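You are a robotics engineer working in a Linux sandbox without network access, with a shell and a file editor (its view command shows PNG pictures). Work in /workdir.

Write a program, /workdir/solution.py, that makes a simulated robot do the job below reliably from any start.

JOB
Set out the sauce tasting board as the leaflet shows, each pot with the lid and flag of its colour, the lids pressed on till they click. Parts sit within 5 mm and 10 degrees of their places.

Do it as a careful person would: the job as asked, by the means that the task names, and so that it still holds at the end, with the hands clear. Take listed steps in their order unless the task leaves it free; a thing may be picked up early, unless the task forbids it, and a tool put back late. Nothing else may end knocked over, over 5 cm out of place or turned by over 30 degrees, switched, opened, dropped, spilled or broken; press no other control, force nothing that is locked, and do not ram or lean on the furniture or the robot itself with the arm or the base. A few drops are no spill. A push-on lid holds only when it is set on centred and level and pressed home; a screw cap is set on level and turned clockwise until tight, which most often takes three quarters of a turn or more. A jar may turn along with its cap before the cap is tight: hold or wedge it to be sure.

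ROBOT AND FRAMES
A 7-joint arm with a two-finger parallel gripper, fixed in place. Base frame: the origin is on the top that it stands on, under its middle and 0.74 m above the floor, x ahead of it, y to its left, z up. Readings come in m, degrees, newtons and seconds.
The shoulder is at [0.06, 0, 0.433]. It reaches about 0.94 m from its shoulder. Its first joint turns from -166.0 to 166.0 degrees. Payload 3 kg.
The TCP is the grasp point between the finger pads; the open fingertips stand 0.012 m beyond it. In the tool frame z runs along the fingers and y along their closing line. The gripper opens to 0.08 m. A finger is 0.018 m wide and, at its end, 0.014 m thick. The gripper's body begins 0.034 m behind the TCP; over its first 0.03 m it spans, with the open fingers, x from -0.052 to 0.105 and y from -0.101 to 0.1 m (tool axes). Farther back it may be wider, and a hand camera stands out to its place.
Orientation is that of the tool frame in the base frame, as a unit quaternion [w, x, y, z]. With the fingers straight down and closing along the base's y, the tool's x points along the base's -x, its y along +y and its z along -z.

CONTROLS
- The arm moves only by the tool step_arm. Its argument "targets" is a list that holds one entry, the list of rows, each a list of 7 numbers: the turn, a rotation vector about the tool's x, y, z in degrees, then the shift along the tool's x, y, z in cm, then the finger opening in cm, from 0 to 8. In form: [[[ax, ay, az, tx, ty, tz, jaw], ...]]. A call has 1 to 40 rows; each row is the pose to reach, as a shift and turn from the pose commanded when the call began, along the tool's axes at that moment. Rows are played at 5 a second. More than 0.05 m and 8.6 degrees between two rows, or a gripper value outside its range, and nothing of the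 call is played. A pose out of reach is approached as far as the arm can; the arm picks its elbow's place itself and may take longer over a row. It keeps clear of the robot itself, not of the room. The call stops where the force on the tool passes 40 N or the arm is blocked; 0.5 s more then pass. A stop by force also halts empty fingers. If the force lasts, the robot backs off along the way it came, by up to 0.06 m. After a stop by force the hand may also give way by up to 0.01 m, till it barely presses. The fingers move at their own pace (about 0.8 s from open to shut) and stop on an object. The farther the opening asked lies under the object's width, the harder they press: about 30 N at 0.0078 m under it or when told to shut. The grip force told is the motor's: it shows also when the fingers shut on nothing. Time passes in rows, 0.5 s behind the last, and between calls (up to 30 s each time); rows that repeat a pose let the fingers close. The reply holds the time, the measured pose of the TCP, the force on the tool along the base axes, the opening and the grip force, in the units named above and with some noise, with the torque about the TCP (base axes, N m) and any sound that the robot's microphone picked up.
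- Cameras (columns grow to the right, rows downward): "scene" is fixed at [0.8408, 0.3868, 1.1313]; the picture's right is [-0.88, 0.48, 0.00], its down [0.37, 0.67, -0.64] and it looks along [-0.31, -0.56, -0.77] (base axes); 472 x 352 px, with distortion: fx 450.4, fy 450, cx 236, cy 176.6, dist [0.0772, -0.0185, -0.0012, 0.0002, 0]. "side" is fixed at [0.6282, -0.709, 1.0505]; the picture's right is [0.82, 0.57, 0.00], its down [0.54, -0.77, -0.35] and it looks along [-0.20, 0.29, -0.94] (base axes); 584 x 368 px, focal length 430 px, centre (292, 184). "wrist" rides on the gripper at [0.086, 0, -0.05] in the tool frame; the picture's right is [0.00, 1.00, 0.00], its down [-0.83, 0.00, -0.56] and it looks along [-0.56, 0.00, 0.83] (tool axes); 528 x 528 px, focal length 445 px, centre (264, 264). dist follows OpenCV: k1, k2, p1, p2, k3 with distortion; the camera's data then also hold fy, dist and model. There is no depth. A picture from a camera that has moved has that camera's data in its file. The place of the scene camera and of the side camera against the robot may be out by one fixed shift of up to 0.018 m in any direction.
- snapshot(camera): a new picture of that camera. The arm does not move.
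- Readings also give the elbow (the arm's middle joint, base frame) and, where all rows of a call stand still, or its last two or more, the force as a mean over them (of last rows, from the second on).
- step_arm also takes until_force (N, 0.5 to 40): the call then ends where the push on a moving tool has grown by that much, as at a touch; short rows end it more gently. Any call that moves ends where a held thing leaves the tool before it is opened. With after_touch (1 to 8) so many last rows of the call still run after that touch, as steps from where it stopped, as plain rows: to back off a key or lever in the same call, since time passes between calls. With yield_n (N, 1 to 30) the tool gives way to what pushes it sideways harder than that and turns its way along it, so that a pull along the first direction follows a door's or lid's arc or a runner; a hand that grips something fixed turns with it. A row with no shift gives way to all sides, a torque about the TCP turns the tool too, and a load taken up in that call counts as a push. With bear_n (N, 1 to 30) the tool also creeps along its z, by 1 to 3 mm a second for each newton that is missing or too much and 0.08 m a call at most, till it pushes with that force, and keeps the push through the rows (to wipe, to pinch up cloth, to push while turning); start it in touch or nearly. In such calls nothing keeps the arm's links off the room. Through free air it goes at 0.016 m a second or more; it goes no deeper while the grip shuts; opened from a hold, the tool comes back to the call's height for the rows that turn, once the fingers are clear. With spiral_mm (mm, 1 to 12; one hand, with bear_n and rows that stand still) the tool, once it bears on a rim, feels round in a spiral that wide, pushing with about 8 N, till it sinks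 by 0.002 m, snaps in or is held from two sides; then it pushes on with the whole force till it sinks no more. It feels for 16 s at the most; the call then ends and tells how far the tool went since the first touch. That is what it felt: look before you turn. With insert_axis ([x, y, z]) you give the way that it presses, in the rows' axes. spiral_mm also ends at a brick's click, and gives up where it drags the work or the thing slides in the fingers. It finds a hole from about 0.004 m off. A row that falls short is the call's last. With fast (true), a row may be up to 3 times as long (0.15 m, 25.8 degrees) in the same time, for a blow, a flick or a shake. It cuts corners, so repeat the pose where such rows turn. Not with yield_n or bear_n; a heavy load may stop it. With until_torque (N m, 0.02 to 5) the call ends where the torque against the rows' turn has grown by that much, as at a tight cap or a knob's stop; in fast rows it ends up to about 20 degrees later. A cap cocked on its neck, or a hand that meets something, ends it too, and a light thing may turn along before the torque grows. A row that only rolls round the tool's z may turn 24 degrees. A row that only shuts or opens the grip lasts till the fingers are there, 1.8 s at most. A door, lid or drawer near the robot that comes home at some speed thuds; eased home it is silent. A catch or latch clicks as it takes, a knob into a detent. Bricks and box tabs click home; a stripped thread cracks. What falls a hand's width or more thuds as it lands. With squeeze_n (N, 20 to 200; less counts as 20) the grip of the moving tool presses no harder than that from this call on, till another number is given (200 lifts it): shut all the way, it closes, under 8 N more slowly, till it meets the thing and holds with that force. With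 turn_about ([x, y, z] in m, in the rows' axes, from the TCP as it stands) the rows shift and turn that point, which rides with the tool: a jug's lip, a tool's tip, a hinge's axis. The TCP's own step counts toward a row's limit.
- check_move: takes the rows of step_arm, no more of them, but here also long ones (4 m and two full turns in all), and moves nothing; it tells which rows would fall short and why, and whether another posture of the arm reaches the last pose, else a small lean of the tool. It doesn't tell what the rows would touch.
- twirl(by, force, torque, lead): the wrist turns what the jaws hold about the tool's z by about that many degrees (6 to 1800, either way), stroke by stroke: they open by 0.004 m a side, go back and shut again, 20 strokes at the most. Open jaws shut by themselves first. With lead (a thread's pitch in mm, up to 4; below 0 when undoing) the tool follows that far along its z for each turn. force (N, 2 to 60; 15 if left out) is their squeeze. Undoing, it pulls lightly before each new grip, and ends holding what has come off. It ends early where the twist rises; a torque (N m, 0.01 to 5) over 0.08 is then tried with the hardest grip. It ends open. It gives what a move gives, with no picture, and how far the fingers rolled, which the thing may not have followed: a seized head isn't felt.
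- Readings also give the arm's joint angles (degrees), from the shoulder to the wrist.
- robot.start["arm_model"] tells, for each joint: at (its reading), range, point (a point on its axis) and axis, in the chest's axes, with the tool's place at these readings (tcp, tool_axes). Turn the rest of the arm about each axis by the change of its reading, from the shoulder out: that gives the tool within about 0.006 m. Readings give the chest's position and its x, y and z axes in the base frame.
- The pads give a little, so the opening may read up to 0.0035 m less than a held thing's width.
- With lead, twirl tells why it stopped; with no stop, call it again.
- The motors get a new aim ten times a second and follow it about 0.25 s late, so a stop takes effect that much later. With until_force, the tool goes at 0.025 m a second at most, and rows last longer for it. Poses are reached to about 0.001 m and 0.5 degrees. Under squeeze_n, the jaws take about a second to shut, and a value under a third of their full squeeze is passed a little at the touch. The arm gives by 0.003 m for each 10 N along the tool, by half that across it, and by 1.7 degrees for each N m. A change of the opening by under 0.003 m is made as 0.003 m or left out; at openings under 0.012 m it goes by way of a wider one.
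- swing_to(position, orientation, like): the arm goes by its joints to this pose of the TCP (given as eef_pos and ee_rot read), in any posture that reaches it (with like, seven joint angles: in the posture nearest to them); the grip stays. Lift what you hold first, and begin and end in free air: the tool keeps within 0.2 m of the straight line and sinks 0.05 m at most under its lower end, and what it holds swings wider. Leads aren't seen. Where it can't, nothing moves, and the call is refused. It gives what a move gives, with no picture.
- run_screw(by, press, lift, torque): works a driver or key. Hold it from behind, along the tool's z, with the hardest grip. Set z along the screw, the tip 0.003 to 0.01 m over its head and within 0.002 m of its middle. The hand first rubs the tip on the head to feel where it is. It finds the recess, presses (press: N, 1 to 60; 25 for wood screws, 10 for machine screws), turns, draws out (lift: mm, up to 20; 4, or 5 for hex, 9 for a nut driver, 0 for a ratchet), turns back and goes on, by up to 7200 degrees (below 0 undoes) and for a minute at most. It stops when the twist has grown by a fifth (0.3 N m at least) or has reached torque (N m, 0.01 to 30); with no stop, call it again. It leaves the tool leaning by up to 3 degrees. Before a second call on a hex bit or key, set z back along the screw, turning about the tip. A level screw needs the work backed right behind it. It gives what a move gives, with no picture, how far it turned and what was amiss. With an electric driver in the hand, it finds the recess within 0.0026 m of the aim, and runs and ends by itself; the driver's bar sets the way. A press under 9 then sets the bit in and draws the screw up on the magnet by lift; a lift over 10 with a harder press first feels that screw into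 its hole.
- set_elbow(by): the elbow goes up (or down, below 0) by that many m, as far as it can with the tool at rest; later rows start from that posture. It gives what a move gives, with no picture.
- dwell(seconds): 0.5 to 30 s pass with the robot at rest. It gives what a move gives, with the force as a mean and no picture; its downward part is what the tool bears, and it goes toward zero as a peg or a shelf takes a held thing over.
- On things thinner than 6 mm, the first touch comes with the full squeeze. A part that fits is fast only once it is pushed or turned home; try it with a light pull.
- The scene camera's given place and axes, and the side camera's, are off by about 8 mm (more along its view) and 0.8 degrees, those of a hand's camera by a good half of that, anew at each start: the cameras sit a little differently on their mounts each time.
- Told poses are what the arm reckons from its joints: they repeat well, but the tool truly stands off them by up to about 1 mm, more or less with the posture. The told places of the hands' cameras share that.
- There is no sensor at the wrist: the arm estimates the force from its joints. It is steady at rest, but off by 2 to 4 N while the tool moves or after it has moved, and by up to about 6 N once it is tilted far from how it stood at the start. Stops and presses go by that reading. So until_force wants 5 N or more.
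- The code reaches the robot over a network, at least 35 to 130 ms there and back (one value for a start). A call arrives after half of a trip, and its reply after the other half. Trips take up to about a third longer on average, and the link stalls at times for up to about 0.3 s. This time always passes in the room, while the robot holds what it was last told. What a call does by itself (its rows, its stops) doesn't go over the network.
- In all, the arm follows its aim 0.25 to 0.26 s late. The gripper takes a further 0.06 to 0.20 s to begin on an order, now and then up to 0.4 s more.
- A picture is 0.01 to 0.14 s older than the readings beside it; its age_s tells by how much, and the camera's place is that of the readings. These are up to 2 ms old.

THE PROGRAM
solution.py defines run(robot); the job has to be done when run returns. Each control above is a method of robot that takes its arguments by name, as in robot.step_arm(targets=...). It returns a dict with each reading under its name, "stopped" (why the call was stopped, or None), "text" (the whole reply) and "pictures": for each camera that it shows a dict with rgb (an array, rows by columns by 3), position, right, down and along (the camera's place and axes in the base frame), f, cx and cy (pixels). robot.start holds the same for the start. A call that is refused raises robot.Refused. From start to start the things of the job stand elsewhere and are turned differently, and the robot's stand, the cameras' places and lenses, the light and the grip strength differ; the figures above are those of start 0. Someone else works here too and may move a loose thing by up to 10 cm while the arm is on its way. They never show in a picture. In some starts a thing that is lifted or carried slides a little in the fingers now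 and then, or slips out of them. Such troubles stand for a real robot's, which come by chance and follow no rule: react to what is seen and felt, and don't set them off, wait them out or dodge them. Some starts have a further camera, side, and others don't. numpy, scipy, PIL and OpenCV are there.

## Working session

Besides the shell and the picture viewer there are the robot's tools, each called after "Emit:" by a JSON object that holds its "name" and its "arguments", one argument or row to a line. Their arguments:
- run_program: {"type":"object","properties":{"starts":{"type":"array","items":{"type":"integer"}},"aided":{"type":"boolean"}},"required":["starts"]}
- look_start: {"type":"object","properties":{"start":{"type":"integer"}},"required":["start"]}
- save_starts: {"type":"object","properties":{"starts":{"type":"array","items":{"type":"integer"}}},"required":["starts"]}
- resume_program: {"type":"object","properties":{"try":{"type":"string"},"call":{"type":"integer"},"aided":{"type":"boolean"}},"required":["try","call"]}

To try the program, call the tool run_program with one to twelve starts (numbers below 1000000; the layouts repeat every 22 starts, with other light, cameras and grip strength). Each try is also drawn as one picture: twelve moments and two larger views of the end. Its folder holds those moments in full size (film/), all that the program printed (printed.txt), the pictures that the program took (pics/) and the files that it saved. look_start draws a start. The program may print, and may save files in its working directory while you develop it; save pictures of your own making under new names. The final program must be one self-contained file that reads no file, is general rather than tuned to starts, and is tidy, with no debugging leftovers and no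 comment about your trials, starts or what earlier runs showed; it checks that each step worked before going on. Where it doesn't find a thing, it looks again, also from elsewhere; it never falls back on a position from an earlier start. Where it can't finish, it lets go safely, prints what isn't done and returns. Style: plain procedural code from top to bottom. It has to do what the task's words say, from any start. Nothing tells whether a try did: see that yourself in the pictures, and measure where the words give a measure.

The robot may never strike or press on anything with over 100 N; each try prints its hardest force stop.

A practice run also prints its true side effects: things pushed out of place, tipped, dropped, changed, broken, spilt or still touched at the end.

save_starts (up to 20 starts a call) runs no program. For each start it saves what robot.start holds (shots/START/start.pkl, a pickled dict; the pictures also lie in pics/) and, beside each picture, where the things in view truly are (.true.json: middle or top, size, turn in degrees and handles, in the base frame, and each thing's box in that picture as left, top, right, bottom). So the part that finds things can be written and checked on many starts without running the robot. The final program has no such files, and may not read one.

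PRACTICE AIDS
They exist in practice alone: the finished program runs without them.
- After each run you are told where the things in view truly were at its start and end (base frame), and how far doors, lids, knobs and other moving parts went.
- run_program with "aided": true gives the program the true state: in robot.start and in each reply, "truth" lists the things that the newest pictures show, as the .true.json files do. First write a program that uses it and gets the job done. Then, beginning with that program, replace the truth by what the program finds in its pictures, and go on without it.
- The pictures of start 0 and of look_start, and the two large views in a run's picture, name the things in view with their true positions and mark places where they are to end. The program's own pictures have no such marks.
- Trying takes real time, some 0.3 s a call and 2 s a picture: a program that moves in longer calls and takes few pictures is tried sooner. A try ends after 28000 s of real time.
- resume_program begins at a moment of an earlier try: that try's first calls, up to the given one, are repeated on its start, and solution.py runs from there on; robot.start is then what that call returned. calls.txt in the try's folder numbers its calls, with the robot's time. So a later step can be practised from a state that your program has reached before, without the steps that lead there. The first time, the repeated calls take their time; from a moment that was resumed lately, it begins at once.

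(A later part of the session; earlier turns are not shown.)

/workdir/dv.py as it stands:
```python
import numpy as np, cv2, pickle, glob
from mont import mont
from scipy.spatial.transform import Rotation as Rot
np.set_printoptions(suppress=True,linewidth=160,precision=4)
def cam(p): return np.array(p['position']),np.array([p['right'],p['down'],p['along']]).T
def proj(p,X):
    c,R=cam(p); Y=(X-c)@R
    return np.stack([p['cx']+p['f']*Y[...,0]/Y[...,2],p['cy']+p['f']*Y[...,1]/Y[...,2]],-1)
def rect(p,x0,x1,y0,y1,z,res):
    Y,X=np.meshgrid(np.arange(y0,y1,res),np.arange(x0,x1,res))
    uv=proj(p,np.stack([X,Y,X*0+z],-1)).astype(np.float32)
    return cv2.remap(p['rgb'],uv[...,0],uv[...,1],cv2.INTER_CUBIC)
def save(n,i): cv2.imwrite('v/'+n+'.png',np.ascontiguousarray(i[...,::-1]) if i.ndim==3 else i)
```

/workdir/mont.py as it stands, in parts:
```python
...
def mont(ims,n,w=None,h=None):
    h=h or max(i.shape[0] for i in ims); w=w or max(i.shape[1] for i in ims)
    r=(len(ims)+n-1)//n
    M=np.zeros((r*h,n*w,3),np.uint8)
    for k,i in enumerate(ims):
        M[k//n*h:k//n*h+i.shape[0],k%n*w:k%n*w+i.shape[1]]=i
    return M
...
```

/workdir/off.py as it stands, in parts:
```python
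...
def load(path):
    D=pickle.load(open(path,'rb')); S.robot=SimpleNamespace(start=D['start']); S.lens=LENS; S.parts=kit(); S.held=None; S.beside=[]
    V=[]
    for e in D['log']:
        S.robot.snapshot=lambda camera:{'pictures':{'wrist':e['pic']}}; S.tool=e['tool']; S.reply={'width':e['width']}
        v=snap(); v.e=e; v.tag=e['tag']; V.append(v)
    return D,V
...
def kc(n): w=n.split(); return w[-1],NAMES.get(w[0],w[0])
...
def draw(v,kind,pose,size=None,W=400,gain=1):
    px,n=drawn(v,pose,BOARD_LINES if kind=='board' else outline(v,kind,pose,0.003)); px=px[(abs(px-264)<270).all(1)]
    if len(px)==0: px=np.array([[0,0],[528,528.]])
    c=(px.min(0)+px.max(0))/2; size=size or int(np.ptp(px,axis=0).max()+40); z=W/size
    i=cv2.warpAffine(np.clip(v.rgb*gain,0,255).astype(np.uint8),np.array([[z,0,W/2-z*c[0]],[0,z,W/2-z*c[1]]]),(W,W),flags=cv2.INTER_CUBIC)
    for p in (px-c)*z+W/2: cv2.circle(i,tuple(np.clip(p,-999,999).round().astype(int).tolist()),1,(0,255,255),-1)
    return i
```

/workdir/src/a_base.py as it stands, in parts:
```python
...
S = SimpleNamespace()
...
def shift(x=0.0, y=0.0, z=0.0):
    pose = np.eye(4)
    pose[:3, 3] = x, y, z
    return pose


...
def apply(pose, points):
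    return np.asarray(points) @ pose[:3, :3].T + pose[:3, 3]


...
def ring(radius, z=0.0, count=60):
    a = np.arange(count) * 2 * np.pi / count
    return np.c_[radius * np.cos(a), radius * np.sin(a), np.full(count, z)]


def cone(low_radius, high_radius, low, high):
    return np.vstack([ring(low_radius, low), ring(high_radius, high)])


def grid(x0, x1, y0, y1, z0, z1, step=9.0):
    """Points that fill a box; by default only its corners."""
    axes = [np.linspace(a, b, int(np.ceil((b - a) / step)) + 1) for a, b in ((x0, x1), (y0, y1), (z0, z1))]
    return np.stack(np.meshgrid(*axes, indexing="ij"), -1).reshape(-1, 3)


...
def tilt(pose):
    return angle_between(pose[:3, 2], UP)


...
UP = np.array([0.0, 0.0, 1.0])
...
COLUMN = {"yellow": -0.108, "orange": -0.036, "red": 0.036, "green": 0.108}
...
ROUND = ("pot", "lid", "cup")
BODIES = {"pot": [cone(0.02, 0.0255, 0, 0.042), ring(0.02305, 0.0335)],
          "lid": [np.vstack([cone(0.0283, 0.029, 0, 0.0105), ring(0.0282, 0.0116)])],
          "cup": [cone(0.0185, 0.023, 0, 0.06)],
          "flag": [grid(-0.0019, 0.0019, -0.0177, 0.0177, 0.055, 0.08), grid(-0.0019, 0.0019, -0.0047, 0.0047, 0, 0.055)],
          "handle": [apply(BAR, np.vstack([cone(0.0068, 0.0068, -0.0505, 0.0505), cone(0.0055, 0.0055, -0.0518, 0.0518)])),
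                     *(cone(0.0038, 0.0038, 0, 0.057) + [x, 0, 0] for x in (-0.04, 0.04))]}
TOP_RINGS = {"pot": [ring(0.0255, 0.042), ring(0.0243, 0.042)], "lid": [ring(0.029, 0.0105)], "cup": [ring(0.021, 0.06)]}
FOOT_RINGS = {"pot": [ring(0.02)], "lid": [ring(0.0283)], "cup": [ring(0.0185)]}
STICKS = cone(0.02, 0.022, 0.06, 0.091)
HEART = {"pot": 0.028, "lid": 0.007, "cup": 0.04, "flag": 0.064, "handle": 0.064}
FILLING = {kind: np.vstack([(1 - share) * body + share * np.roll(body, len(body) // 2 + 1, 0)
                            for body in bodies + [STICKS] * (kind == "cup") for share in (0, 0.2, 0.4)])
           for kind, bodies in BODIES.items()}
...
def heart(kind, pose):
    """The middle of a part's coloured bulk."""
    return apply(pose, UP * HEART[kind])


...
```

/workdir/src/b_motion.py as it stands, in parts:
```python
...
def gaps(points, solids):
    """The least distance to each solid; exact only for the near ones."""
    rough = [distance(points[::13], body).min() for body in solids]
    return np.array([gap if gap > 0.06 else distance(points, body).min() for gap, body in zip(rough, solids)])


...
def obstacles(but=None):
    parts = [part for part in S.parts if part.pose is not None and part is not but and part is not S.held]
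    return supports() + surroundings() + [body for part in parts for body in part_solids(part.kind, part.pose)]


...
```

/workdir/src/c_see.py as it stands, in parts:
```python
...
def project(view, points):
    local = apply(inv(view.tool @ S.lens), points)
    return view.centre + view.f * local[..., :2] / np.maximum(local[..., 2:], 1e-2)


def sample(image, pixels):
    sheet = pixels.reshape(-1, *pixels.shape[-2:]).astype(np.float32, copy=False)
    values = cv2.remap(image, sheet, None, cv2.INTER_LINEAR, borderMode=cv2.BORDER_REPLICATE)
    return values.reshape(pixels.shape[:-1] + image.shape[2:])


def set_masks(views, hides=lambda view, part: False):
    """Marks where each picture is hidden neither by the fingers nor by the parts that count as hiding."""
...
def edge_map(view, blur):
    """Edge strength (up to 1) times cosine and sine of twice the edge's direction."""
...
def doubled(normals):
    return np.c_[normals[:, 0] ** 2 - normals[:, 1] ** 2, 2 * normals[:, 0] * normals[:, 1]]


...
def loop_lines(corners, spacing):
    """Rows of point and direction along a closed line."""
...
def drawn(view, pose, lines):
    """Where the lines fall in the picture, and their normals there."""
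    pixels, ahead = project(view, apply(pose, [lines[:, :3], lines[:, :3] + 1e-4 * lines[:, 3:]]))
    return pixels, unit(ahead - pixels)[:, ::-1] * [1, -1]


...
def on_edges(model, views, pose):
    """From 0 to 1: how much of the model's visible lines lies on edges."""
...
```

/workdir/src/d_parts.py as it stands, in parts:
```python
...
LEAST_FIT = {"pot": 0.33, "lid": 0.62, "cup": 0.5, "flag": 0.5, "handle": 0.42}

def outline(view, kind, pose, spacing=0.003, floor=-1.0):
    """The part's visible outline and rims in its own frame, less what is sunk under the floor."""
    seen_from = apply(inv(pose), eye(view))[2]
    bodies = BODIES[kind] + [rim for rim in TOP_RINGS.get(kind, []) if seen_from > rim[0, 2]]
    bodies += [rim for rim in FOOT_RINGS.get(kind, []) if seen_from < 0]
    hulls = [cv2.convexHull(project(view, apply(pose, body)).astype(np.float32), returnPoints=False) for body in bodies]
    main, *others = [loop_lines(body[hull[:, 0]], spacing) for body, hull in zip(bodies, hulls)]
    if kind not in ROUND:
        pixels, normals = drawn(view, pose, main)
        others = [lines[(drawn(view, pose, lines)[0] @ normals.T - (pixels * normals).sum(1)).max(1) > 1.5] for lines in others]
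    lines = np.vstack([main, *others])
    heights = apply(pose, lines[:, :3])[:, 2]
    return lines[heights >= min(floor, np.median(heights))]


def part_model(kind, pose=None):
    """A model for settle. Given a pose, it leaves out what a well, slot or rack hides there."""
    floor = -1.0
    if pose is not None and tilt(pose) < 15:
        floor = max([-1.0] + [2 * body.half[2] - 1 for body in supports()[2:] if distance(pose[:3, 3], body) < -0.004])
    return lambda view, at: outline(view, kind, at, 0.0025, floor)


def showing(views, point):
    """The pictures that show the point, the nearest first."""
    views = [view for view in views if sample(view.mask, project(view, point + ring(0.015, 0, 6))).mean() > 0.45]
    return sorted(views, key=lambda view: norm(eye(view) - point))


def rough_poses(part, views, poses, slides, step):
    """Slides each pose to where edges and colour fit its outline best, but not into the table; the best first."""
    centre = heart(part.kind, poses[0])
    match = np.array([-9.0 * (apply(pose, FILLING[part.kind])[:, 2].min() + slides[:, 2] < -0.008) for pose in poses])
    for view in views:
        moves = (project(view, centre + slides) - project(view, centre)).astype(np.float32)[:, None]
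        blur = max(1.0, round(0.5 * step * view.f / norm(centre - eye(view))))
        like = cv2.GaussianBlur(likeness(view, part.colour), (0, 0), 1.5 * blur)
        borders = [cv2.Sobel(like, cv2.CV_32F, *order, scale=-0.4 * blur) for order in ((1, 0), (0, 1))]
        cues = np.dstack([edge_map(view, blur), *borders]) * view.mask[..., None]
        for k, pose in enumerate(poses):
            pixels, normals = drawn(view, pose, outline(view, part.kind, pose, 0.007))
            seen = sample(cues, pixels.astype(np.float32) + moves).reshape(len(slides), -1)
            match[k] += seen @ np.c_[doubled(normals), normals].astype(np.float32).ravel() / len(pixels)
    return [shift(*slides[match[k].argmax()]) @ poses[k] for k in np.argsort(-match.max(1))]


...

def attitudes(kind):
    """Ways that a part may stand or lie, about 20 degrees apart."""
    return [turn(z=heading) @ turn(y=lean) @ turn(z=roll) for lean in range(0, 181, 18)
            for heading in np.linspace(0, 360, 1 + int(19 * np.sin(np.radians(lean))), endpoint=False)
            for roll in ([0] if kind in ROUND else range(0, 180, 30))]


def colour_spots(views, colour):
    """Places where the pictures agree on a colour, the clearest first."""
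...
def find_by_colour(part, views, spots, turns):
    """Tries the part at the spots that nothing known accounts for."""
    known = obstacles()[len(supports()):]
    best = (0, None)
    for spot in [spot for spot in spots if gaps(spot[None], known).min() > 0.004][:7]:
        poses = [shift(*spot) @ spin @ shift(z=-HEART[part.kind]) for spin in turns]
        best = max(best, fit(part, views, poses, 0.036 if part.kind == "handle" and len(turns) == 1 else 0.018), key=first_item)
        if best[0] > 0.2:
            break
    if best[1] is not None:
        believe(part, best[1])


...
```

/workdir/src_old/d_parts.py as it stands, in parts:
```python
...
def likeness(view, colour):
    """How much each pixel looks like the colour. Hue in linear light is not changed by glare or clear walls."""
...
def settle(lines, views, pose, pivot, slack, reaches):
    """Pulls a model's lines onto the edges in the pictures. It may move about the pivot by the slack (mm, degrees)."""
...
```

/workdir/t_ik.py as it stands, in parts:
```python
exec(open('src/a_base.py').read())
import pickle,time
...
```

View /workdir/v/s.png

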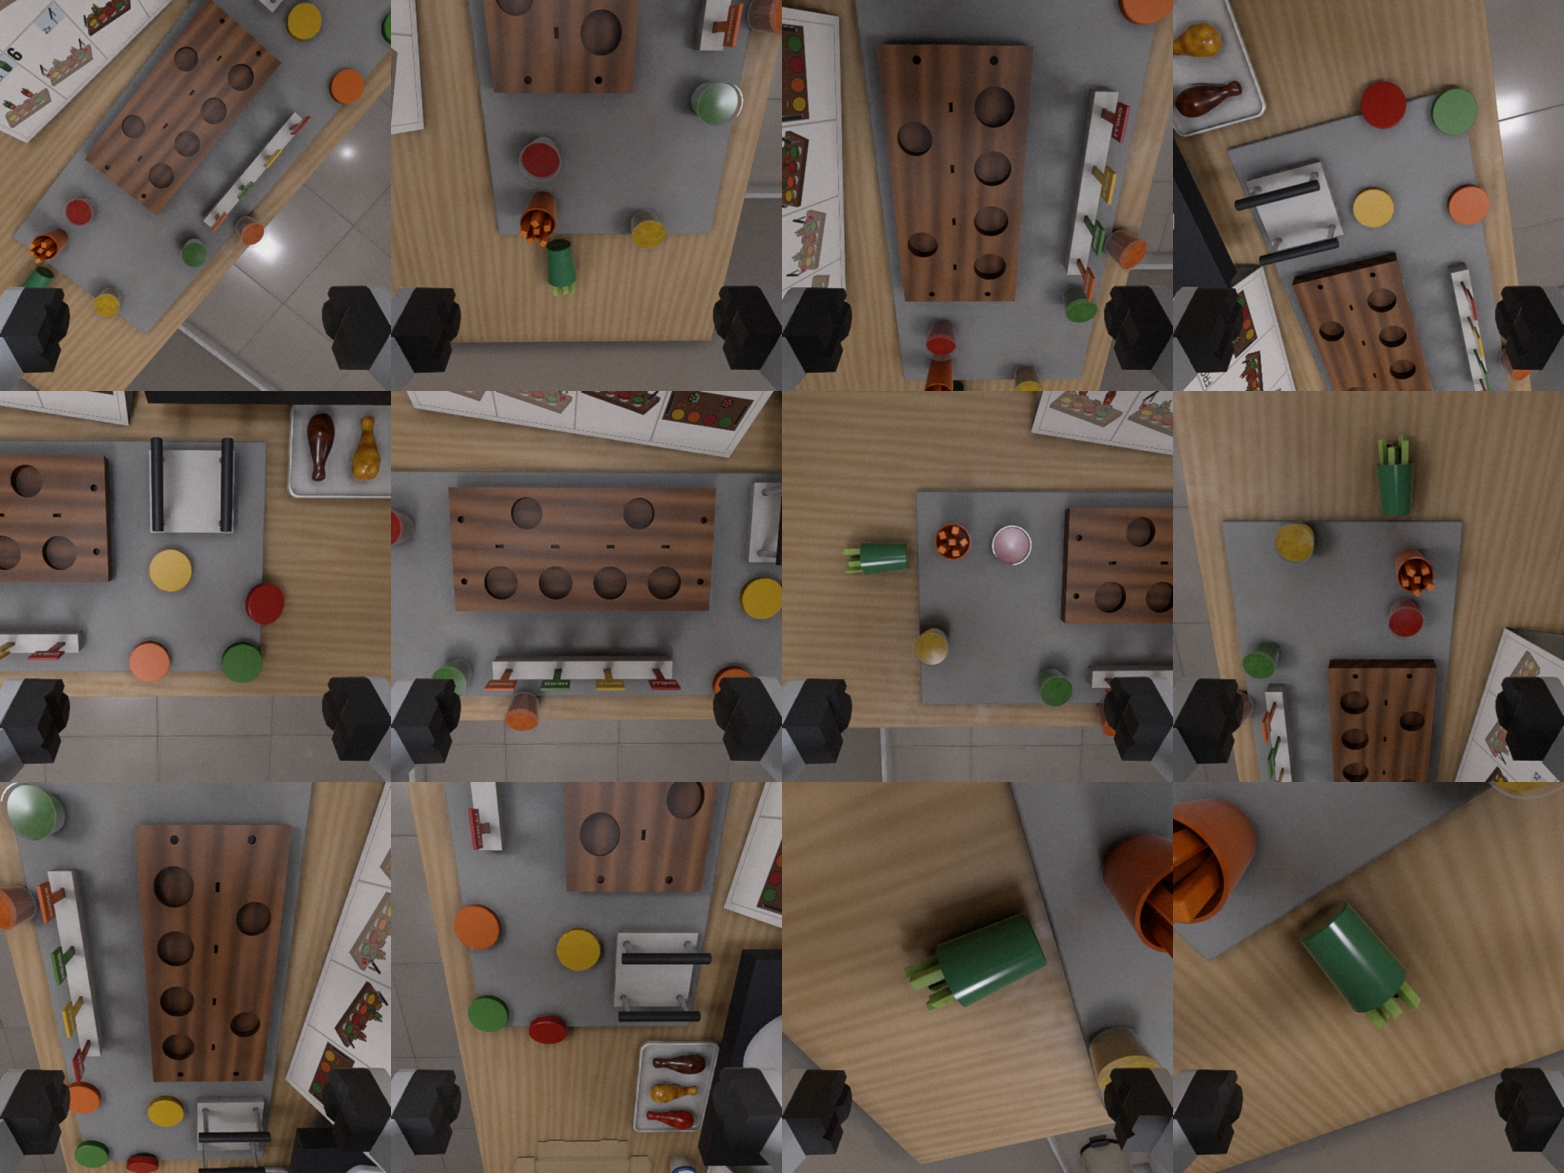

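```bash
cd /workdir && cat > t10.py <<'E'
exec(open('off.py').read())
def restore(s):
    D,V=load(f'runs/007_start{s}/log.pkl'); st=pickle.load(open(f'v/state{s}.pkl','rb')); vars(S).update(st); return D,V
if __name__=='__main__':
  for s in map(int,sys.argv[1:]):
    D,V=restore(s); V=V[:10]
    T={t['name']:t for v in V for t in v.e['truth']}
    if s==7: print(T['maple sauce pot'])
    for col in COLUMN:
        sp=colour_spots(V,col)
        for n,t in T.items():
            k,c=kc(n)
            if c==col and k in('pot','cup'):
                d=norm(sp-t['centre'],axis=1); o=np.where(d<.05)[0]
                print(s,n,t['tilt'],[(int(i),((sp[i]-t['centre'])*1000).round().tolist()) for i in o],len(showing(V,np.array(t['centre']))))
E
timeout 300 python3 -u t10.py 0 1 6 7 9 10 11 12
```

```text
0 maple sauce pot 0 [(1, [-3.0, 5.0, 13.0])] 5
0 ginger sauce pot 0 [(1, [2.0, -4.0, 7.0])] 4
0 carrot cup 0 [(2, [2.0, -2.0, -41.0])] 5
0 chilli sauce pot 22 [(1, [6.0, -2.0, 11.0])] 5
0 herb sauce pot 0 [(0, [1.0, 2.0, 13.0])] 6
0 celery cup 86 [(2, [-4.0, 22.0, -19.0])] 3
1 maple sauce pot 83 [(2, [11.0, 0.0, -20.0])] 4
1 ginger sauce pot 0 [(1, [-3.0, 2.0, 19.0])] 5
1 carrot cup 0 [(2, [0.0, -2.0, -47.0])] 5
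1 chilli sauce pot 20 [(0, [8.0, -3.0, 6.0])] 6
1 herb sauce pot 0 [(0, [-4.0, 3.0, 13.0])] 6
1 celery cup 0 [(2, [1.0, -2.0, -17.0])] 7
6 maple sauce pot 19 [(1, [1.0, 1.0, 18.0])] 5
6 ginger sauce pot 19 [(1, [-8.0, -3.0, 6.0])] 5
6 carrot cup 0 [(2, [0.0, 0.0, -41.0])] 4
6 chilli sauce pot 24 [(1, [5.0, -1.0, 11.0])] 5
6 herb sauce pot 0 [(0, [-1.0, 1.0, 13.0])] 6
6 celery cup 0 [(2, [2.0, 2.0, -11.0])] 6
{'name': 'maple sauce pot', 'centre': [0.388, -0.718, 0.031], 'size': [0.051, 0.051, 0.042], 'yaw': -170.0, 'tilt': 0, 'foot_top_z': [0.01, 0.052]}
7 maple sauce pot 0 [(1, [-5.0, -8.0, 7.0])] 5
7 ginger sauce pot 21 [(1, [3.0, 0.0, 12.0])] 4
7 carrot cup 0 [(2, [-2.0, -0.0, -29.0])] 5
7 chilli sauce pot 0 [(1, [-2.0, -1.0, 7.0])] 5
7 herb sauce pot 0 [(1, [-8.0, 0.0, 13.0])] 7
7 celery cup 86 [(2, [-10.0, 17.0, -13.0])] 3
9 maple sauce pot 0 [(1, [-1.0, -8.0, 7.0])] 5
9 ginger sauce pot 0 [(1, [1.0, 3.0, 19.0])] 4
9 carrot cup 0 [] 5
9 chilli sauce pot 0 [(1, [-4.0, -7.0, 13.0])] 6
9 herb sauce pot 25 [(1, [7.0, -0.0, 5.0])] 5
9 celery cup 86 [(2, [-9.0, -8.0, -13.0])] 5
10 maple sauce pot 0 [(1, [-6.0, 6.0, 13.0])] 5
10 ginger sauce pot 18 [(1, [-2.0, -6.0, 6.0])] 4
10 carrot cup 0 [(2, [1.0, 5.0, 25.0]), (3, [11.0, -5.0, -17.0])] 5
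10 chilli sauce pot 0 [(0, [-4.0, 1.0, 7.0])] 7
10 herb sauce pot 81 [(3, [-6.0, 5.0, 15.0])] 3
10 celery cup 0 [(1, [-0.0, 3.0, -17.0])] 5
11 maple sauce pot 0 [(1, [-4.0, 2.0, 13.0])] 6
11 ginger sauce pot 81 [(4, [-0.0, -3.0, -21.0])] 3
11 carrot cup 0 [(1, [-4.0, 8.0, -23.0])] 4
11 chilli sauce pot 20 [(0, [4.0, 2.0, 12.0])] 5
11 herb sauce pot 20 [(1, [4.0, 3.0, 12.0])] 7
11 celery cup 0 [(2, [5.0, 1.0, -17.0])] 6
12 maple sauce pot 0 [(1, [-4.0, -7.0, 7.0])] 5
12 ginger sauce pot 83 [(7, [-2.0, 11.0, 4.0])] 4
12 carrot cup 0 [(1, [0.0, -2.0, -41.0]), (3, [0.0, -2.0, 25.0])] 6
12 chilli sauce pot 0 [(1, [-8.0, -4.0, 13.0])] 6
12 herb sauce pot 21 [(1, [3.0, -3.0, 12.0])] 5
12 celery cup 0 [(2, [0.0, -6.0, -17.0])] 5
```

```bash
cd /workdir && python3 - <<'E'
import re
p='src/a_base.py'; s=open(p).read()
s=s.replace('TOP_RINGS = {"pot": [ring(0.0255, 0.042), ring(0.0243, 0.042)], "lid"','TOP_RINGS = {"lid"')
open(p,'w').write(s)
p='src/d_parts.py'; s=open(p).read()
a=s.index('def rough_poses'); b=s.index('def attitudes')
s=s[:a]+'''def ball(reach, step):
    points = grid(-reach, reach, -reach, reach, -reach, reach, 1.001 * step)
    return points[norm(points, axis=1) < reach + step / 2]


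def rough_poses(part, views, poses, slides, step):
    """Slides each pose to where edges and colour fit its outline best, but not into the table; the best first."""
    centre = heart(part.kind, poses[0])
    match = np.array([-9.0 * (apply(pose, FILLING[part.kind])[:, 2].min() + slides[:, 2] < -0.005) for pose in poses])
    for view in views:
        moves = (project(view, centre + slides) - project(view, centre)).astype(np.float32)[:, None]
        blur = max(1.0, round(0.4 * step * view.f / norm(centre - eye(view))))
        like = cv2.GaussianBlur(likeness(view, part.colour), (0, 0), 1.5 * blur)
        borders = [cv2.Sobel(like, cv2.CV_32F, *order, scale=-0.4 * blur) for order in ((1, 0), (0, 1))]
        cues = np.dstack([edge_map(view, blur), *borders]) * view.mask[..., None]
        for k, pose in enumerate(poses):
            pixels, normals = drawn(view, pose, outline(view, part.kind, pose, 0.007))
            seen = sample(cues, pixels.astype(np.float32) + moves).reshape(len(slides), -1)
            match[k] += seen @ np.c_[doubled(normals), normals].astype(np.float32).ravel() / len(pixels)
    return [shift(*slides[match[k].argmax()]) @ poses[k] for k in np.argsort(-match.max(1))]


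def fitness(part, views, pose):
    """How far the fit at this pose exceeds the least that is believed: by edges, colour and resting on something."""
    core = apply(pose, (UP * HEART[part.kind] + FILLING[part.kind][:3 * len(BODIES[part.kind][0])]) / 2)
    colour = np.mean([sample(likeness(view, part.colour), project(view, core)).mean() for view in views])
    table, mat, *others = gaps(apply(pose, FILLING[part.kind]), obstacles(but=part))
    resting = min(table, mat) > -0.006 and min(table, mat, *others) < 0.006
    S.dbg = colour, resting
    return on_edges(part_model(part.kind, pose), views, pose) * min(1, colour / 0.12) * resting - LEAST_FIT[part.kind]


def fit(part, views, poses, reach):
    """The fitness of the best pose near any of the given ones, and that pose."""
    centre = heart(part.kind, poses[0])
    set_masks(views, lambda view, other: other is not part and (
        other is S.held or norm(heart(other.kind, other.pose) - eye(view)) < norm(centre - eye(view))))
    views, best = showing(views, centre)[:6], (-1, None)
    if len(views) < 2:
        return best
    poses = rough_poses(part, views[:4], poses, ball(reach, 0.006), 0.006)[:20]
    for pose in rough_poses(part, views, poses, ball(0.006, 0.002), 0.002)[:5]:
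        slack = [5, 5, 5, 15, 15, 0.1 if part.kind in ROUND else 15]
        pose = settle(part_model(part.kind, pose), views, pose, pose @ shift(z=HEART[part.kind]), slack)
        best = max(best, (fitness(part, views, pose), pose), key=first_item)
    return best


'''+s[b:]
s=s.replace('0.036 if part.kind == "handle" and len(turns) == 1 else 0.018','0.036')
open(p,'w').write(s)
E
cat > t11.py <<'E'
__name__='x'; exec(open('t10.py').read())
ims=[]
for s in map(int,sys.argv[2:]):
    D,V=restore(s); V=V[:10]
    T={t['name']:t for v in V for t in v.e['truth']}
    for p in S.parts:
        if p.kind in('pot','cup'): p.pose=None
    for n,t in sorted(T.items(),key=lambda x:x[0].split()[-1]):
        k,c=kc(n)
        if k in('pot','cup'):
            sp=colour_spots(V,c)
            d=norm(sp-t['centre'],axis=1); spot=sp[d.argmin()]; p=next(p for p in S.parts if (p.kind,p.colour)==(k,c)); t0=time.time()
            sc,pose=fit(p,V,[shift(*spot)@a@shift(z=-HEART[k]) for a in attitudes(k)],.036)
            if pose is None: print(s,n,'none'); continue
            vs=showing(V,heart(k,pose))[:6]; fitness(p,vs,pose); e=(apply(pose,UP*MID[k])-t['centre'])*1000
            bad=norm(e)>2.5 or abs(tilt(pose)-t['tilt'])>4 or sc<.2
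            print(s,n,t['tilt'],round(tilt(pose)),e.round(1),f'{sc:.2f} col {S.dbg[0]:.2f} {time.time()-t0:.1f}s','BAD'*int(bad)); p.pose=pose
            if bad: ims+=([draw(v,k,pose,W=220,gain=1.4) for v in vs]+[np.zeros((220,220,3),np.uint8)]*6)[:6]
if ims: save(sys.argv[1],mont(ims,6))
E
(timeout 500 python3 -u t11.py a 0 1 2 4 5 6 > o1.txt 2>&1 &  timeout 500 python3 -u t11.py b 7 8 9 10 11 12 > o2.txt 2>&1; wait); cat o1.txt o2.txt
```

```text
0 celery cup 86 84 [-0.2 -1.3  0.1] 0.20 col 0.88 1.2s BAD
0 carrot cup 0 0 [ 0.8 -0.1  1.6] 0.34 col 0.75 1.1s 
0 maple sauce pot 0 1 [ 1.4  0.  -0.5] 0.40 col 0.80 1.2s 
0 ginger sauce pot 0 0 [ 1.1 -0.1 -0.3] 0.39 col 0.95 1.2s 
0 chilli sauce pot 22 22 [ 1.4  0.2 -0.7] 0.25 col 0.81 1.3s 
0 herb sauce pot 0 1 [ 0.9  0.1 -0.1] 0.40 col 0.98 1.3s 
1 celery cup 0 0 [-0.5 -0.9  1.4] 0.24 col 0.93 1.4s 
1 carrot cup 0 0 [-0.7 -0.6  1.7] 0.34 col 0.77 1.1s 
1 maple sauce pot 83 159 [-3.2 -1.1  1.2] -0.00 col 0.43 1.1s BAD
1 ginger sauce pot 0 0 [-0.7 -0.8  0.4] 0.49 col 0.94 1.1s 
1 chilli sauce pot 20 20 [ 0.3 -0.7  0.2] 0.28 col 0.83 1.2s 
1 herb sauce pot 0 1 [-0.7 -0.8  0.1] 0.37 col 0.95 1.4s 
2 celery cup 0 0 [ 0.3 -0.1  2.6] 0.24 col 0.87 1.3s BAD
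2 carrot cup 0 1 [0.2 0.2 2.2] 0.32 col 0.71 1.1s 
2 maple sauce pot 0 3 [1.1 0.3 0.5] 0.36 col 0.87 1.1s 
2 ginger sauce pot 0 2 [0.6 0.1 0.7] 0.48 col 0.97 1.2s 
2 chilli sauce pot 24 24 [ 1.   0.1 -0.9] 0.23 col 0.82 1.2s 
2 herb sauce pot 24 25 [ 0.5  0.6 -0.5] 0.33 col 0.89 1.3s 
4 celery cup 0 0 [-0.1  0.5  2.8] 0.23 col 0.89 1.3s BAD
4 carrot cup 86 85 [-0.6  0.3 -2.5] 0.15 col 0.93 1.1s BAD
4 maple sauce pot 0 1 [ 0.9  0.6 -0.9] 0.36 col 0.79 1.2s 
4 ginger sauce pot 0 2 [ 0.3  0.5 -0.2] 0.40 col 0.94 1.2s 
4 chilli sauce pot 21 20 [ 2.3 -0.4 -3.5] 0.20 col 0.88 1.3s BAD
4 herb sauce pot 19 19 [ 0.4  0.8 -0.7] 0.22 col 0.90 1.8s 
5 celery cup 0 0 [ 0.3 -0.3  1.9] 0.25 col 0.90 1.3s 
5 carrot cup 0 1 [ 0.5 -0.1  2.5] 0.34 col 0.77 1.0s BAD
5 maple sauce pot 0 0 [ 1.2  0.1 -0.2] 0.32 col 0.75 1.1s 
5 ginger sauce pot 0 1 [ 0.9 -0.2 -0.5] 0.34 col 0.69 1.3s 
5 chilli sauce pot 0 1 [ 0.4 -0.3 -0.4] 0.36 col 0.69 1.3s 
5 herb sauce pot 0 1 [ 0.5 -0.1 -0.5] 0.40 col 0.95 1.3s 
6 celery cup 0 0 [-0.8  0.   1.8] 0.28 col 0.91 1.3s 
6 carrot cup 0 0 [-0.6 -0.3  2.2] 0.30 col 0.62 1.1s 
6 maple sauce pot 19 18 [ 0.1 -0.5  0.1] 0.26 col 0.82 1.1s 
6 ginger sauce pot 19 20 [-1.1 -0.2  0.2] 0.37 col 0.88 1.2s 
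6 chilli sauce pot 24 35 [-2.9 -0.4  8.1] 0.23 col 0.89 1.2s BAD
6 herb sauce pot 0 2 [-0.6 -0.2 -0. ] 0.38 col 0.98 1.3s 
7 celery cup 86 84 [-2.5 -1.4  0.3] 0.15 col 0.89 1.3s BAD
7 carrot cup 0 1 [-1.8 -0.7  1.5] 0.30 col 0.73 1.1s 
7 maple sauce pot 0 4 [-2.  -1.2  1.2] 0.37 col 0.93 1.1s BAD
7 ginger sauce pot 21 21 [-0.6 -1.   0.4] 0.23 col 0.85 1.2s 
7 chilli sauce pot 0 3 [-1.9 -0.6 -0.4] 0.42 col 0.78 1.2s 
7 herb sauce pot 0 1 [-0.5 -1.  -0.4] 0.40 col 0.86 1.3s 
8 celery cup 0 0 [-0.1  0.1  2.1] 0.26 col 0.89 1.8s 
8 carrot cup 86 92 [-0.8 -0.1 -0.9] 0.15 col 0.96 0.8s BAD
8 maple sauce pot 0 1 [0.5 0.1 0.5] 0.41 col 0.76 1.2s 
8 ginger sauce pot 0 1 [ 0.  -0.1 -0.1] 0.41 col 0.90 1.2s 
8 chilli sauce pot 0 1 [-0.1  0.5 -0.7] 0.43 col 0.81 1.3s 
8 herb sauce pot 0 1 [0.1 0.2 0.1] 0.38 col 0.97 1.4s 
9 celery cup 86 86 [-0.2 -1.  -0.6] 0.18 col 0.87 1.2s BAD
9 carrot cup 0 1 [-0.  -0.6  2.5] 0.35 col 0.79 1.0s BAD
9 maple sauce pot 0 0 [ 0.4 -0.6  0.1] 0.39 col 0.79 1.1s 
9 ginger sauce pot 0 0 [ 0.1 -0.7  0.6] 0.43 col 0.91 1.2s 
9 chilli sauce pot 0 1 [ 0.5 -0.5 -0.3] 0.43 col 0.71 1.3s 
9 herb sauce pot 25 25 [ 0.5 -0.4  0.3] 0.21 col 0.86 1.3s 
10 celery cup 0 1 [-0.3  0.   1.7] 0.23 col 0.91 1.3s 
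10 carrot cup 0 0 [-0.5  0.3  1.8] 0.30 col 0.73 1.0s 
10 maple sauce pot 0 1 [ 0.1 -0.2 -0.8] 0.39 col 0.82 1.1s 
10 ginger sauce pot 18 19 [-0.8  0.  -1.1] 0.36 col 0.92 1.1s 
10 chilli sauce pot 0 1 [-0.   0.3 -0.4] 0.39 col 0.91 1.3s 
10 herb sauce pot 81 3 [-0.2 -2.  -4.5] 0.13 col 0.42 0.9s BAD
11 celery cup 0 0 [ 1.  -0.2  2.2] 0.24 col 0.90 1.3s 
11 carrot cup 0 1 [0.9 0.7 3.1] 0.33 col 0.79 1.0s BAD
11 maple sauce pot 0 1 [ 1.7  0.2 -0.8] 0.43 col 0.95 1.2s 
11 ginger sauce pot 81 2 [-1.  -2.  -4.7] 0.04 col 0.47 1.2s BAD
11 chilli sauce pot 20 21 [ 1.4  0.1 -0.1] 0.22 col 0.83 1.3s 
11 herb sauce pot 20 20 [0.9 1.3 0.7] 0.23 col 0.87 1.5s 
12 celery cup 0 1 [-0.6 -0.8  1.8] 0.27 col 0.90 1.3s 
12 carrot cup 0 0 [-0.8 -0.8  1.6] 0.32 col 0.60 1.3s 
12 maple sauce pot 0 2 [-0.6 -0.9 -0.5] 0.41 col 0.91 1.1s 
12 ginger sauce pot 83 156 [-5.2 -0.4  6.2] 0.07 col 0.41 1.1s BAD
12 chilli sauce pot 0 3 [-0.2 -1.3 -0.5] 0.39 col 0.84 1.3s 
12 herb sauce pot 21 21 [-0.7 -1.  -0.3] 0.24 col 0.89 1.2s 
```

View /workdir/v/b.png

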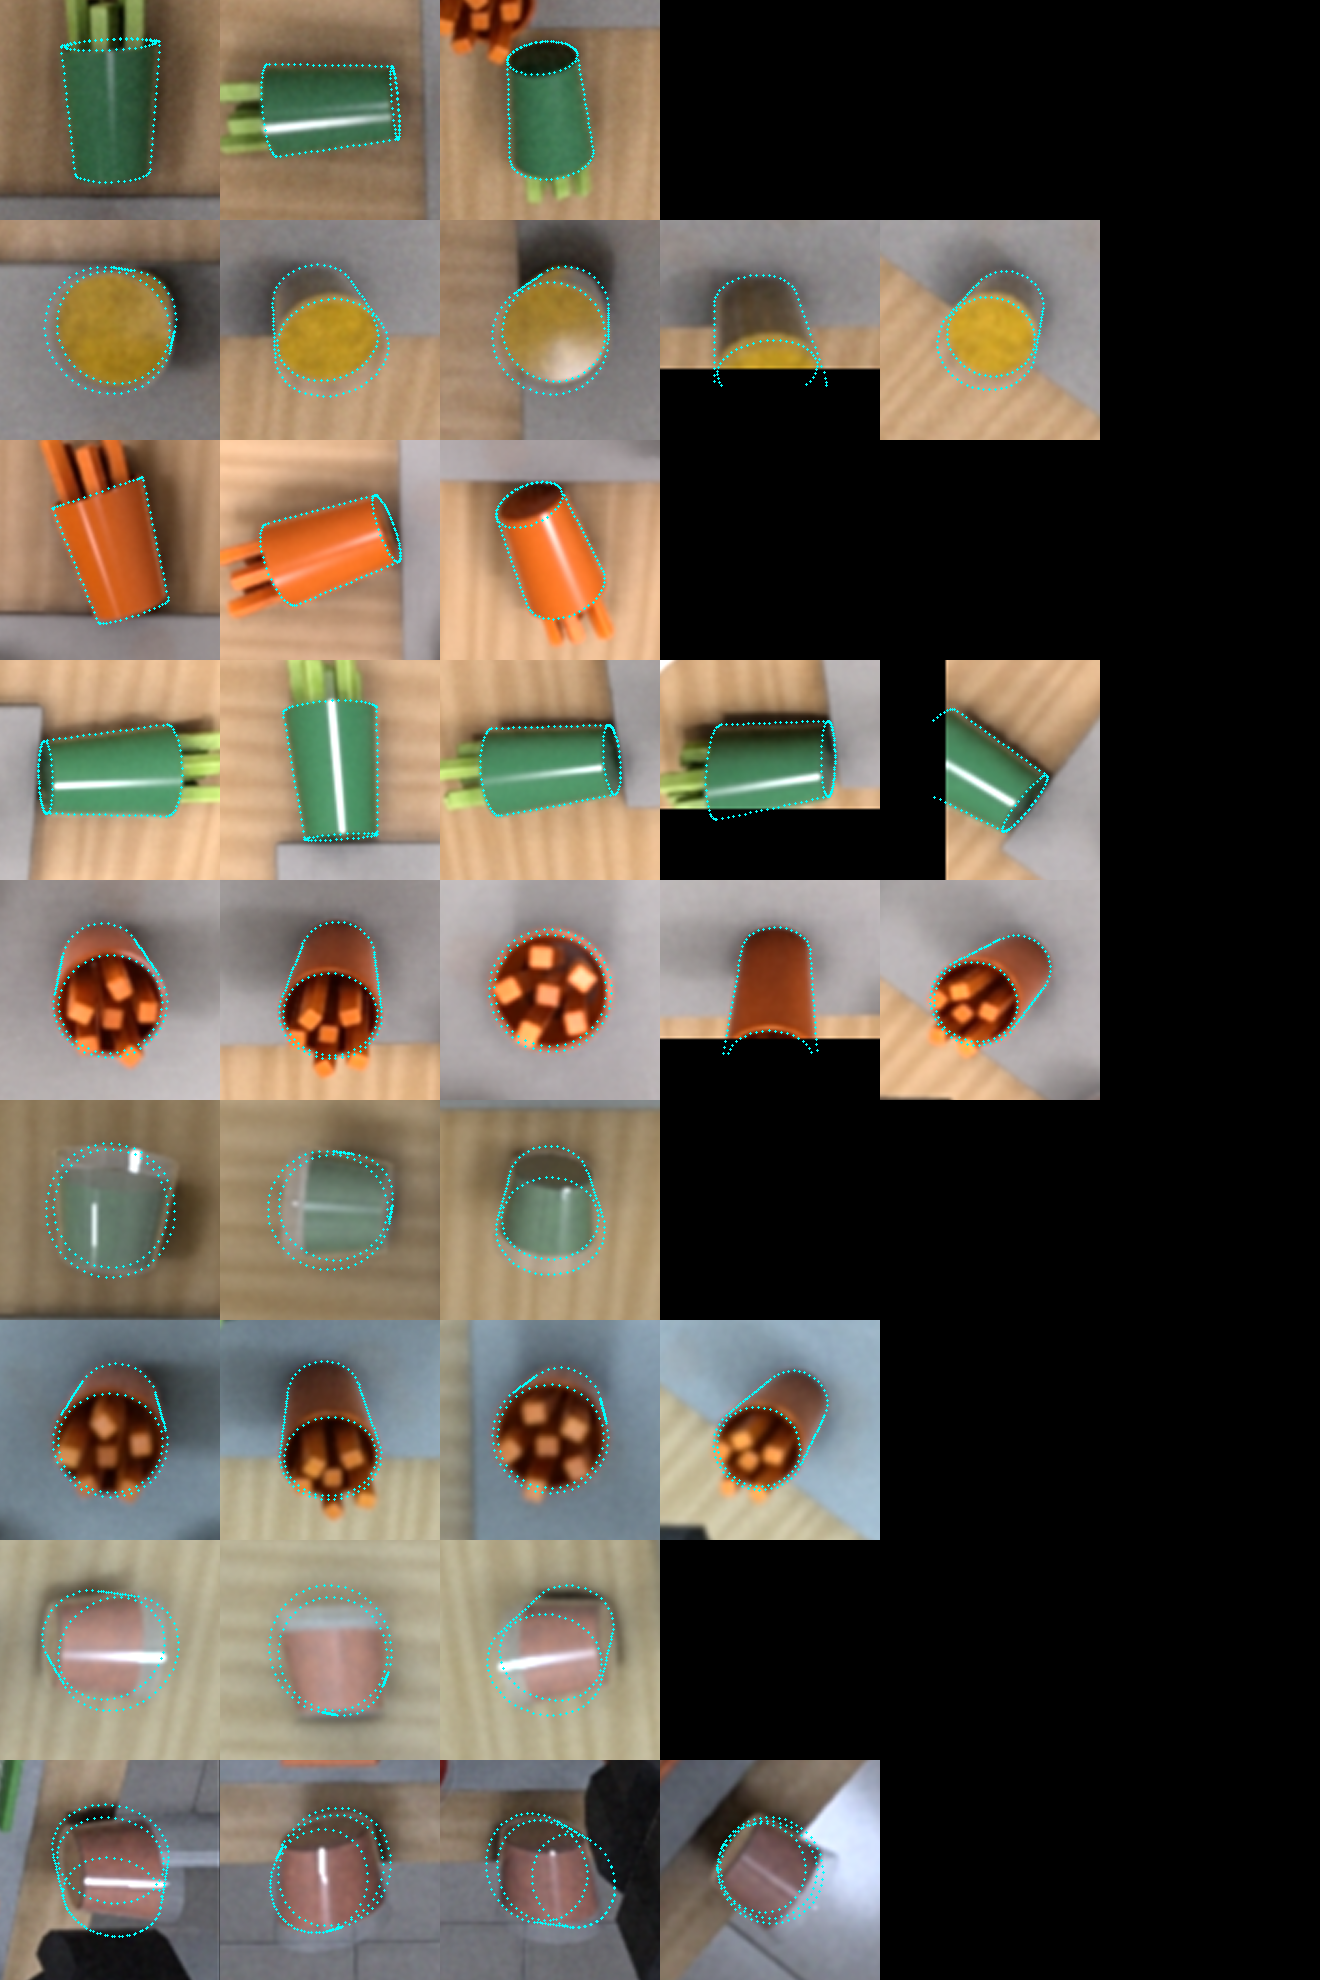

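```bash
cd /workdir && python3 - <<'E'
p='src/a_base.py'; s=open(p).read()
s=s.replace('"pot": [cone(0.02, 0.0255, 0, 0.042), ring(0.02305, 0.0335)]','"pot": [cone(0.019, 0.02305, 0.0012, 0.0335), cone(0.02, 0.0255, 0, 0.042)]')
s=s.replace('TOP_RINGS = {"lid"','TOP_RINGS = {"pot": [ring(0.02305, 0.0335)], "lid"')
s=s.replace('cone(0.0185, 0.023, 0, 0.06)]','cone(0.0185, 0.023, 0, 0.061)]').replace('ring(0.021, 0.06)','ring(0.0215, 0.061)')
open(p,'w').write(s)
p='src/d_parts.py'; s=open(p).read()
a=s.index('def outline'); b=s.index('def part_model')
s=s[:a]+'''def outline(view, kind, pose, spacing=0.003, floor=-1.0):
    """The part's visible outline and rims in its own frame, less what is sunk under the floor."""
    def around(body):
        hull = cv2.convexHull(project(view, apply(pose, body)).astype(np.float32), returnPoints=False)
        return loop_lines(body[hull[:, 0]], spacing)

    main, *others = map(around, BODIES[kind])
    pixels, normals = drawn(view, pose, main)
    others = [lines[(drawn(view, pose, lines)[0] @ normals.T - (pixels * normals).sum(1)).max(1) > 2] for lines in others]
    if kind in ROUND:
        foot, top = RIMS[kind]
        seen_from = apply(inv(pose), eye(view))[2]
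        others += [around(top)] if seen_from > top[0, 2] else [around(foot)] if seen_from < 0 else []
    lines = np.vstack([main, *others])
    heights = apply(pose, lines[:, :3])[:, 2]
    return lines[heights >= min(floor, np.median(heights))]


'''+s[b:]
open(p,'w').write(s)
p='src/a_base.py'; s=open(p).read()
a=s.index('TOP_RINGS'); b=s.index('STICKS =')
s=s[:a]+'''RIMS = {"pot": (ring(0.0195), ring(0.02305, 0.0335)), "lid": (ring(0.0283), ring(0.029, 0.0105)),
        "cup": (ring(0.0185), ring(0.0215, 0.061))}
'''+s[b:]
open(p,'w').write(s)
E
(timeout 500 python3 -u t11.py a 0 1 2 4 5 6 > o1.txt 2>&1 &  timeout 500 python3 -u t11.py b 7 8 9 10 11 12 > o2.txt 2>&1; wait); cat o1.txt o2.txt | awk '/BAD/ || NR%5==0'
```

```text
0 celery cup 86 85 [-0.1 -0.1  1. ] 0.17 col 0.88 1.3s BAD
0 chilli sauce pot 22 22 [ 1.3  0.3 -0.7] 0.37 col 0.79 1.4s 
1 ginger sauce pot 0 1 [-0.8 -0.7 -0.1] 0.52 col 0.94 1.3s 
2 celery cup 0 1 [ 0.1 -0.1  2.5] 0.24 col 0.87 1.4s BAD
2 carrot cup 0 1 [ 0.6 -0.1  2.5] 0.32 col 0.70 1.1s BAD
2 maple sauce pot 0 3 [ 0.7 -0.  -0.4] 0.40 col 0.87 1.2s 
4 celery cup 0 0 [-0.1  0.4  2.6] 0.23 col 0.89 1.4s BAD
4 carrot cup 86 85 [-0.3  0.2 -2.7] 0.16 col 0.93 1.1s BAD
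4 ginger sauce pot 0 5 [ 1.5  0.5 -0. ] 0.46 col 0.93 1.3s BAD
5 celery cup 0 0 [ 0.4 -0.3  1.9] 0.26 col 0.90 1.5s 
5 carrot cup 0 1 [ 0.8 -0.2  2.4] 0.34 col 0.78 1.1s BAD
5 herb sauce pot 0 3 [ 0.1  0.  -0.2] 0.44 col 0.96 1.5s 
6 chilli sauce pot 24 24 [-1.  -0.   0.6] 0.35 col 0.83 1.3s 
7 celery cup 86 82 [-2.4 -1.6  1.1] 0.11 col 0.89 1.3s BAD
7 maple sauce pot 0 2 [-2.3 -1.2 -0.1] 0.45 col 0.93 1.2s BAD
7 ginger sauce pot 21 21 [-0.9 -1.1  0.4] 0.31 col 0.83 1.3s 
8 carrot cup 86 91 [-1.6 -0.5 -1. ] 0.09 col 0.96 0.9s BAD
8 maple sauce pot 0 3 [ 0.4 -0.1 -0.6] 0.44 col 0.74 1.3s 
9 celery cup 86 87 [ 0.6 -1.  -1. ] 0.18 col 0.87 1.2s BAD
9 carrot cup 0 0 [-0.  -0.8  1.9] 0.35 col 0.79 1.1s 
10 celery cup 0 1 [-0.2 -0.1  1.2] 0.23 col 0.91 1.4s 
10 herb sauce pot 81 3 [-0.5 -1.1 -3.6] 0.14 col 0.42 1.0s BAD
11 carrot cup 0 1 [1.1 0.5 2.9] 0.33 col 0.79 1.1s BAD
11 ginger sauce pot 81 76 [-0.4 -1.1 -0.8] 0.15 col 0.48 1.4s BAD
11 chilli sauce pot 20 21 [ 0.8  0.5 -0.2] 0.34 col 0.81 1.4s 
12 ginger sauce pot 83 83 [ 0.1 -1.2 -0.7] 0.22 col 0.42 1.2s 
```

```bash
cd /workdir && cat > t12.py <<'E'
__name__='x'; exec(open('t10.py').read())
ims=[]
for s,n in ((10,'herb sauce pot'),(11,'ginger sauce pot'),(1,'maple sauce pot'),(12,'ginger sauce pot'),(8,'carrot cup')):
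    D,VV=restore(s); V=VV[:10]
    t={t['name']:t for v in V for t in v.e['truth']}[n]; k,c=kc(n)
    p=next(p for p in S.parts if (p.kind,p.colour)==(k,c)); p.pose=None
    sp=colour_spots(V,c); spot=sp[norm(sp-t['centre'],axis=1).argmin()]
    poses=[shift(*spot)@a@shift(z=-HEART[k]) for a in attitudes(k)]
    set_masks(VV); vs=showing(V,spot)[:6]
    poses=rough_poses(p,vs[:4],poses,ball(.036,.006),.006); print([round(tilt(q)) for q in poses[:30]])
    poses=rough_poses(p,vs,poses[:30],ball(.006,.002),.002); R=[]
    for q in poses:
        r=settle(part_model(k,q),vs,q,q@shift(z=HEART[k]),[5,5,5,15,15,.1]); R.append((fitness(p,vs,r),r))
    print(s,n,[(round(tilt(q)),round(tilt(r)),round(float(f),2)) for q,(f,r) in zip(poses,R)])
    pose=max(R,key=first_item)[1]
    ims+=([draw(v,k,pose,W=260,gain=1.4) for v in showing(VV,spot)]+[np.zeros((260,260,3),np.uint8)]*6)[:6]
save('a',mont(ims,6))
E
timeout 300 python3 -u t12.py
```

```text
[0, 18, 162, 180, 144, 18, 18, 18, 36, 18, 162, 36, 36, 54, 18, 36, 126, 54, 54, 36, 36, 54, 144, 54, 36, 36, 162, 108, 72, 162]
10 herb sauce pot [(0, 3, 0.14), (162, 160, 0.13), (18, 17, 0.12), (144, 141, 0.08), (180, 172, 0.13), (126, 132, 0.08), (18, 8, 0.14), (72, 81, 0.24), (162, 161, 0.14), (18, 16, 0.09), (18, 15, -0.33), (18, 9, 0.12), (36, 28, 0.08), (54, 49, 0.08), (54, 50, -0.33), (108, 102, 0.07), (36, 39, -0.33), (36, 27, 0.06), (18, 7, 0.1), (36, 27, -0.33), (54, 46, -0.33), (36, 30, -0.33), (144, 145, -0.33), (162, 163, 0.04), (36, 29, 0.02), (54, 46, 0.05), (162, 166, -0.01), (36, 32, -0.01), (54, 48, 0.0), (36, 30, -0.33)]
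[72, 36, 144, 0, 162, 54, 18, 162, 54, 36, 54, 54, 18, 72, 126, 144, 18, 144, 180, 72, 162, 144, 54, 90, 36, 72, 36, 36, 126, 36]
11 ginger sauce pot [(72, 76, 0.15), (36, 34, 0.02), (36, 37, -0.33), (162, 160, 0.02), (0, 2, 0.02), (54, 52, 0.02), (54, 53, 0.03), (18, 19, -0.33), (144, 147, -0.33), (126, 124, 0.0), (54, 50, -0.33), (18, 20, -0.33), (72, 66, 0.02), (90, 86, -0.01), (18, 12, -0.33), (72, 72, -0.04), (72, 71, -0.02), (144, 147, -0.01), (162, 157, -0.33), (54, 58, 0.0), (162, 162, -0.01), (180, 177, 0.02), (36, 32, -0.33), (36, 31, 0.02), (54, 60, -0.33), (144, 145, 0.01), (36, 33, -0.33), (126, 128, -0.33), (144, 147, -0.33), (36, 34, -0.03)]
[162, 0, 18, 36, 90, 36, 36, 180, 36, 54, 36, 54, 18, 144, 54, 18, 72, 54, 144, 54, 72, 36, 162, 72, 162, 144, 18, 54, 162, 54]
1 maple sauce pot [(90, 85, 0.25), (162, 159, 0.04), (180, 177, 0.03), (18, 17, -0.33), (72, 69, -0.01), (162, 165, -0.01), (0, 8, -0.33), (54, 51, -0.02), (18, 19, -0.33), (162, 159, -0.33), (144, 146, -0.03), (54, 51, -0.01), (36, 44, -0.01), (54, 49, -0.33), (162, 160, -0.33), (36, 34, -0.33), (36, 35, -0.33), (54, 49, -0.33), (18, 19, -0.33), (72, 70, -0.03), (72, 69, -0.33), (18, 19, -0.33), (54, 47, -0.33), (36, 37, -0.33), (54, 57, -0.33), (144, 142, -0.03), (36, 34, -0.33), (54, 43, -0.33), (36, 29, -0.33), (144, 144, -0.12)]
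[180, 162, 0, 72, 18, 54, 36, 54, 72, 144, 72, 162, 144, 36, 18, 54, 54, 72, 72, 72, 162, 18, 36, 36, 54, 108, 162, 90, 162, 162]
12 ginger sauce pot [(162, 156, 0.08), (72, 83, 0.22), (180, 175, 0.01), (0, 7, 0.03), (162, 157, 0.07), (54, 41, -0.33), (36, 31, -0.33), (36, 37, -0.33), (18, 21, -0.33), (18, 18, 0.02), (18, 15, 0.04), (72, 64, -0.33), (54, 51, 0.03), (108, 105, -0.01), (162, 157, 0.09), (54, 52, -0.33), (162, 161, 0.01), (144, 150, 0.06), (72, 64, -0.33), (72, 61, -0.33), (72, 68, -0.0), (90, 88, -0.02), (54, 58, -0.33), (162, 165, -0.01), (144, 147, -0.33), (72, 66, -0.33), (162, 163, -0.02), (36, 36, -0.04), (54, 57, -0.33), (36, 39, -0.33)]
[72, 90, 90, 108, 54, 72, 54, 18, 180, 72, 126, 36, 18, 0, 108, 54, 18, 90, 108, 90, 144, 36, 108, 162, 36, 72, 126, 126, 36, 72]
8 carrot cup [(90, 91, 0.09), (72, 83, 0.07), (108, 112, -0.5), (54, 51, -0.5), (72, 76, -0.09), (90, 89, -0.03), (54, 55, -0.14), (72, 77, -0.21), (72, 73, -0.16), (54, 55, -0.13), (18, 15, -0.16), (180, 176, -0.14), (18, 19, -0.17), (36, 36, -0.5), (126, 127, -0.5), (108, 100, -0.5), (18, 21, -0.5), (108, 101, -0.19), (108, 108, -0.5), (36, 36, -0.27), (162, 164, -0.22), (144, 139, -0.5), (36, 33, -0.5), (36, 36, -0.5), (126, 129, -0.5), (0, 5, -0.19), (90, 93, -0.5), (90, 93, -0.5), (126, 125, -0.5), (72, 75, -0.3)]
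```

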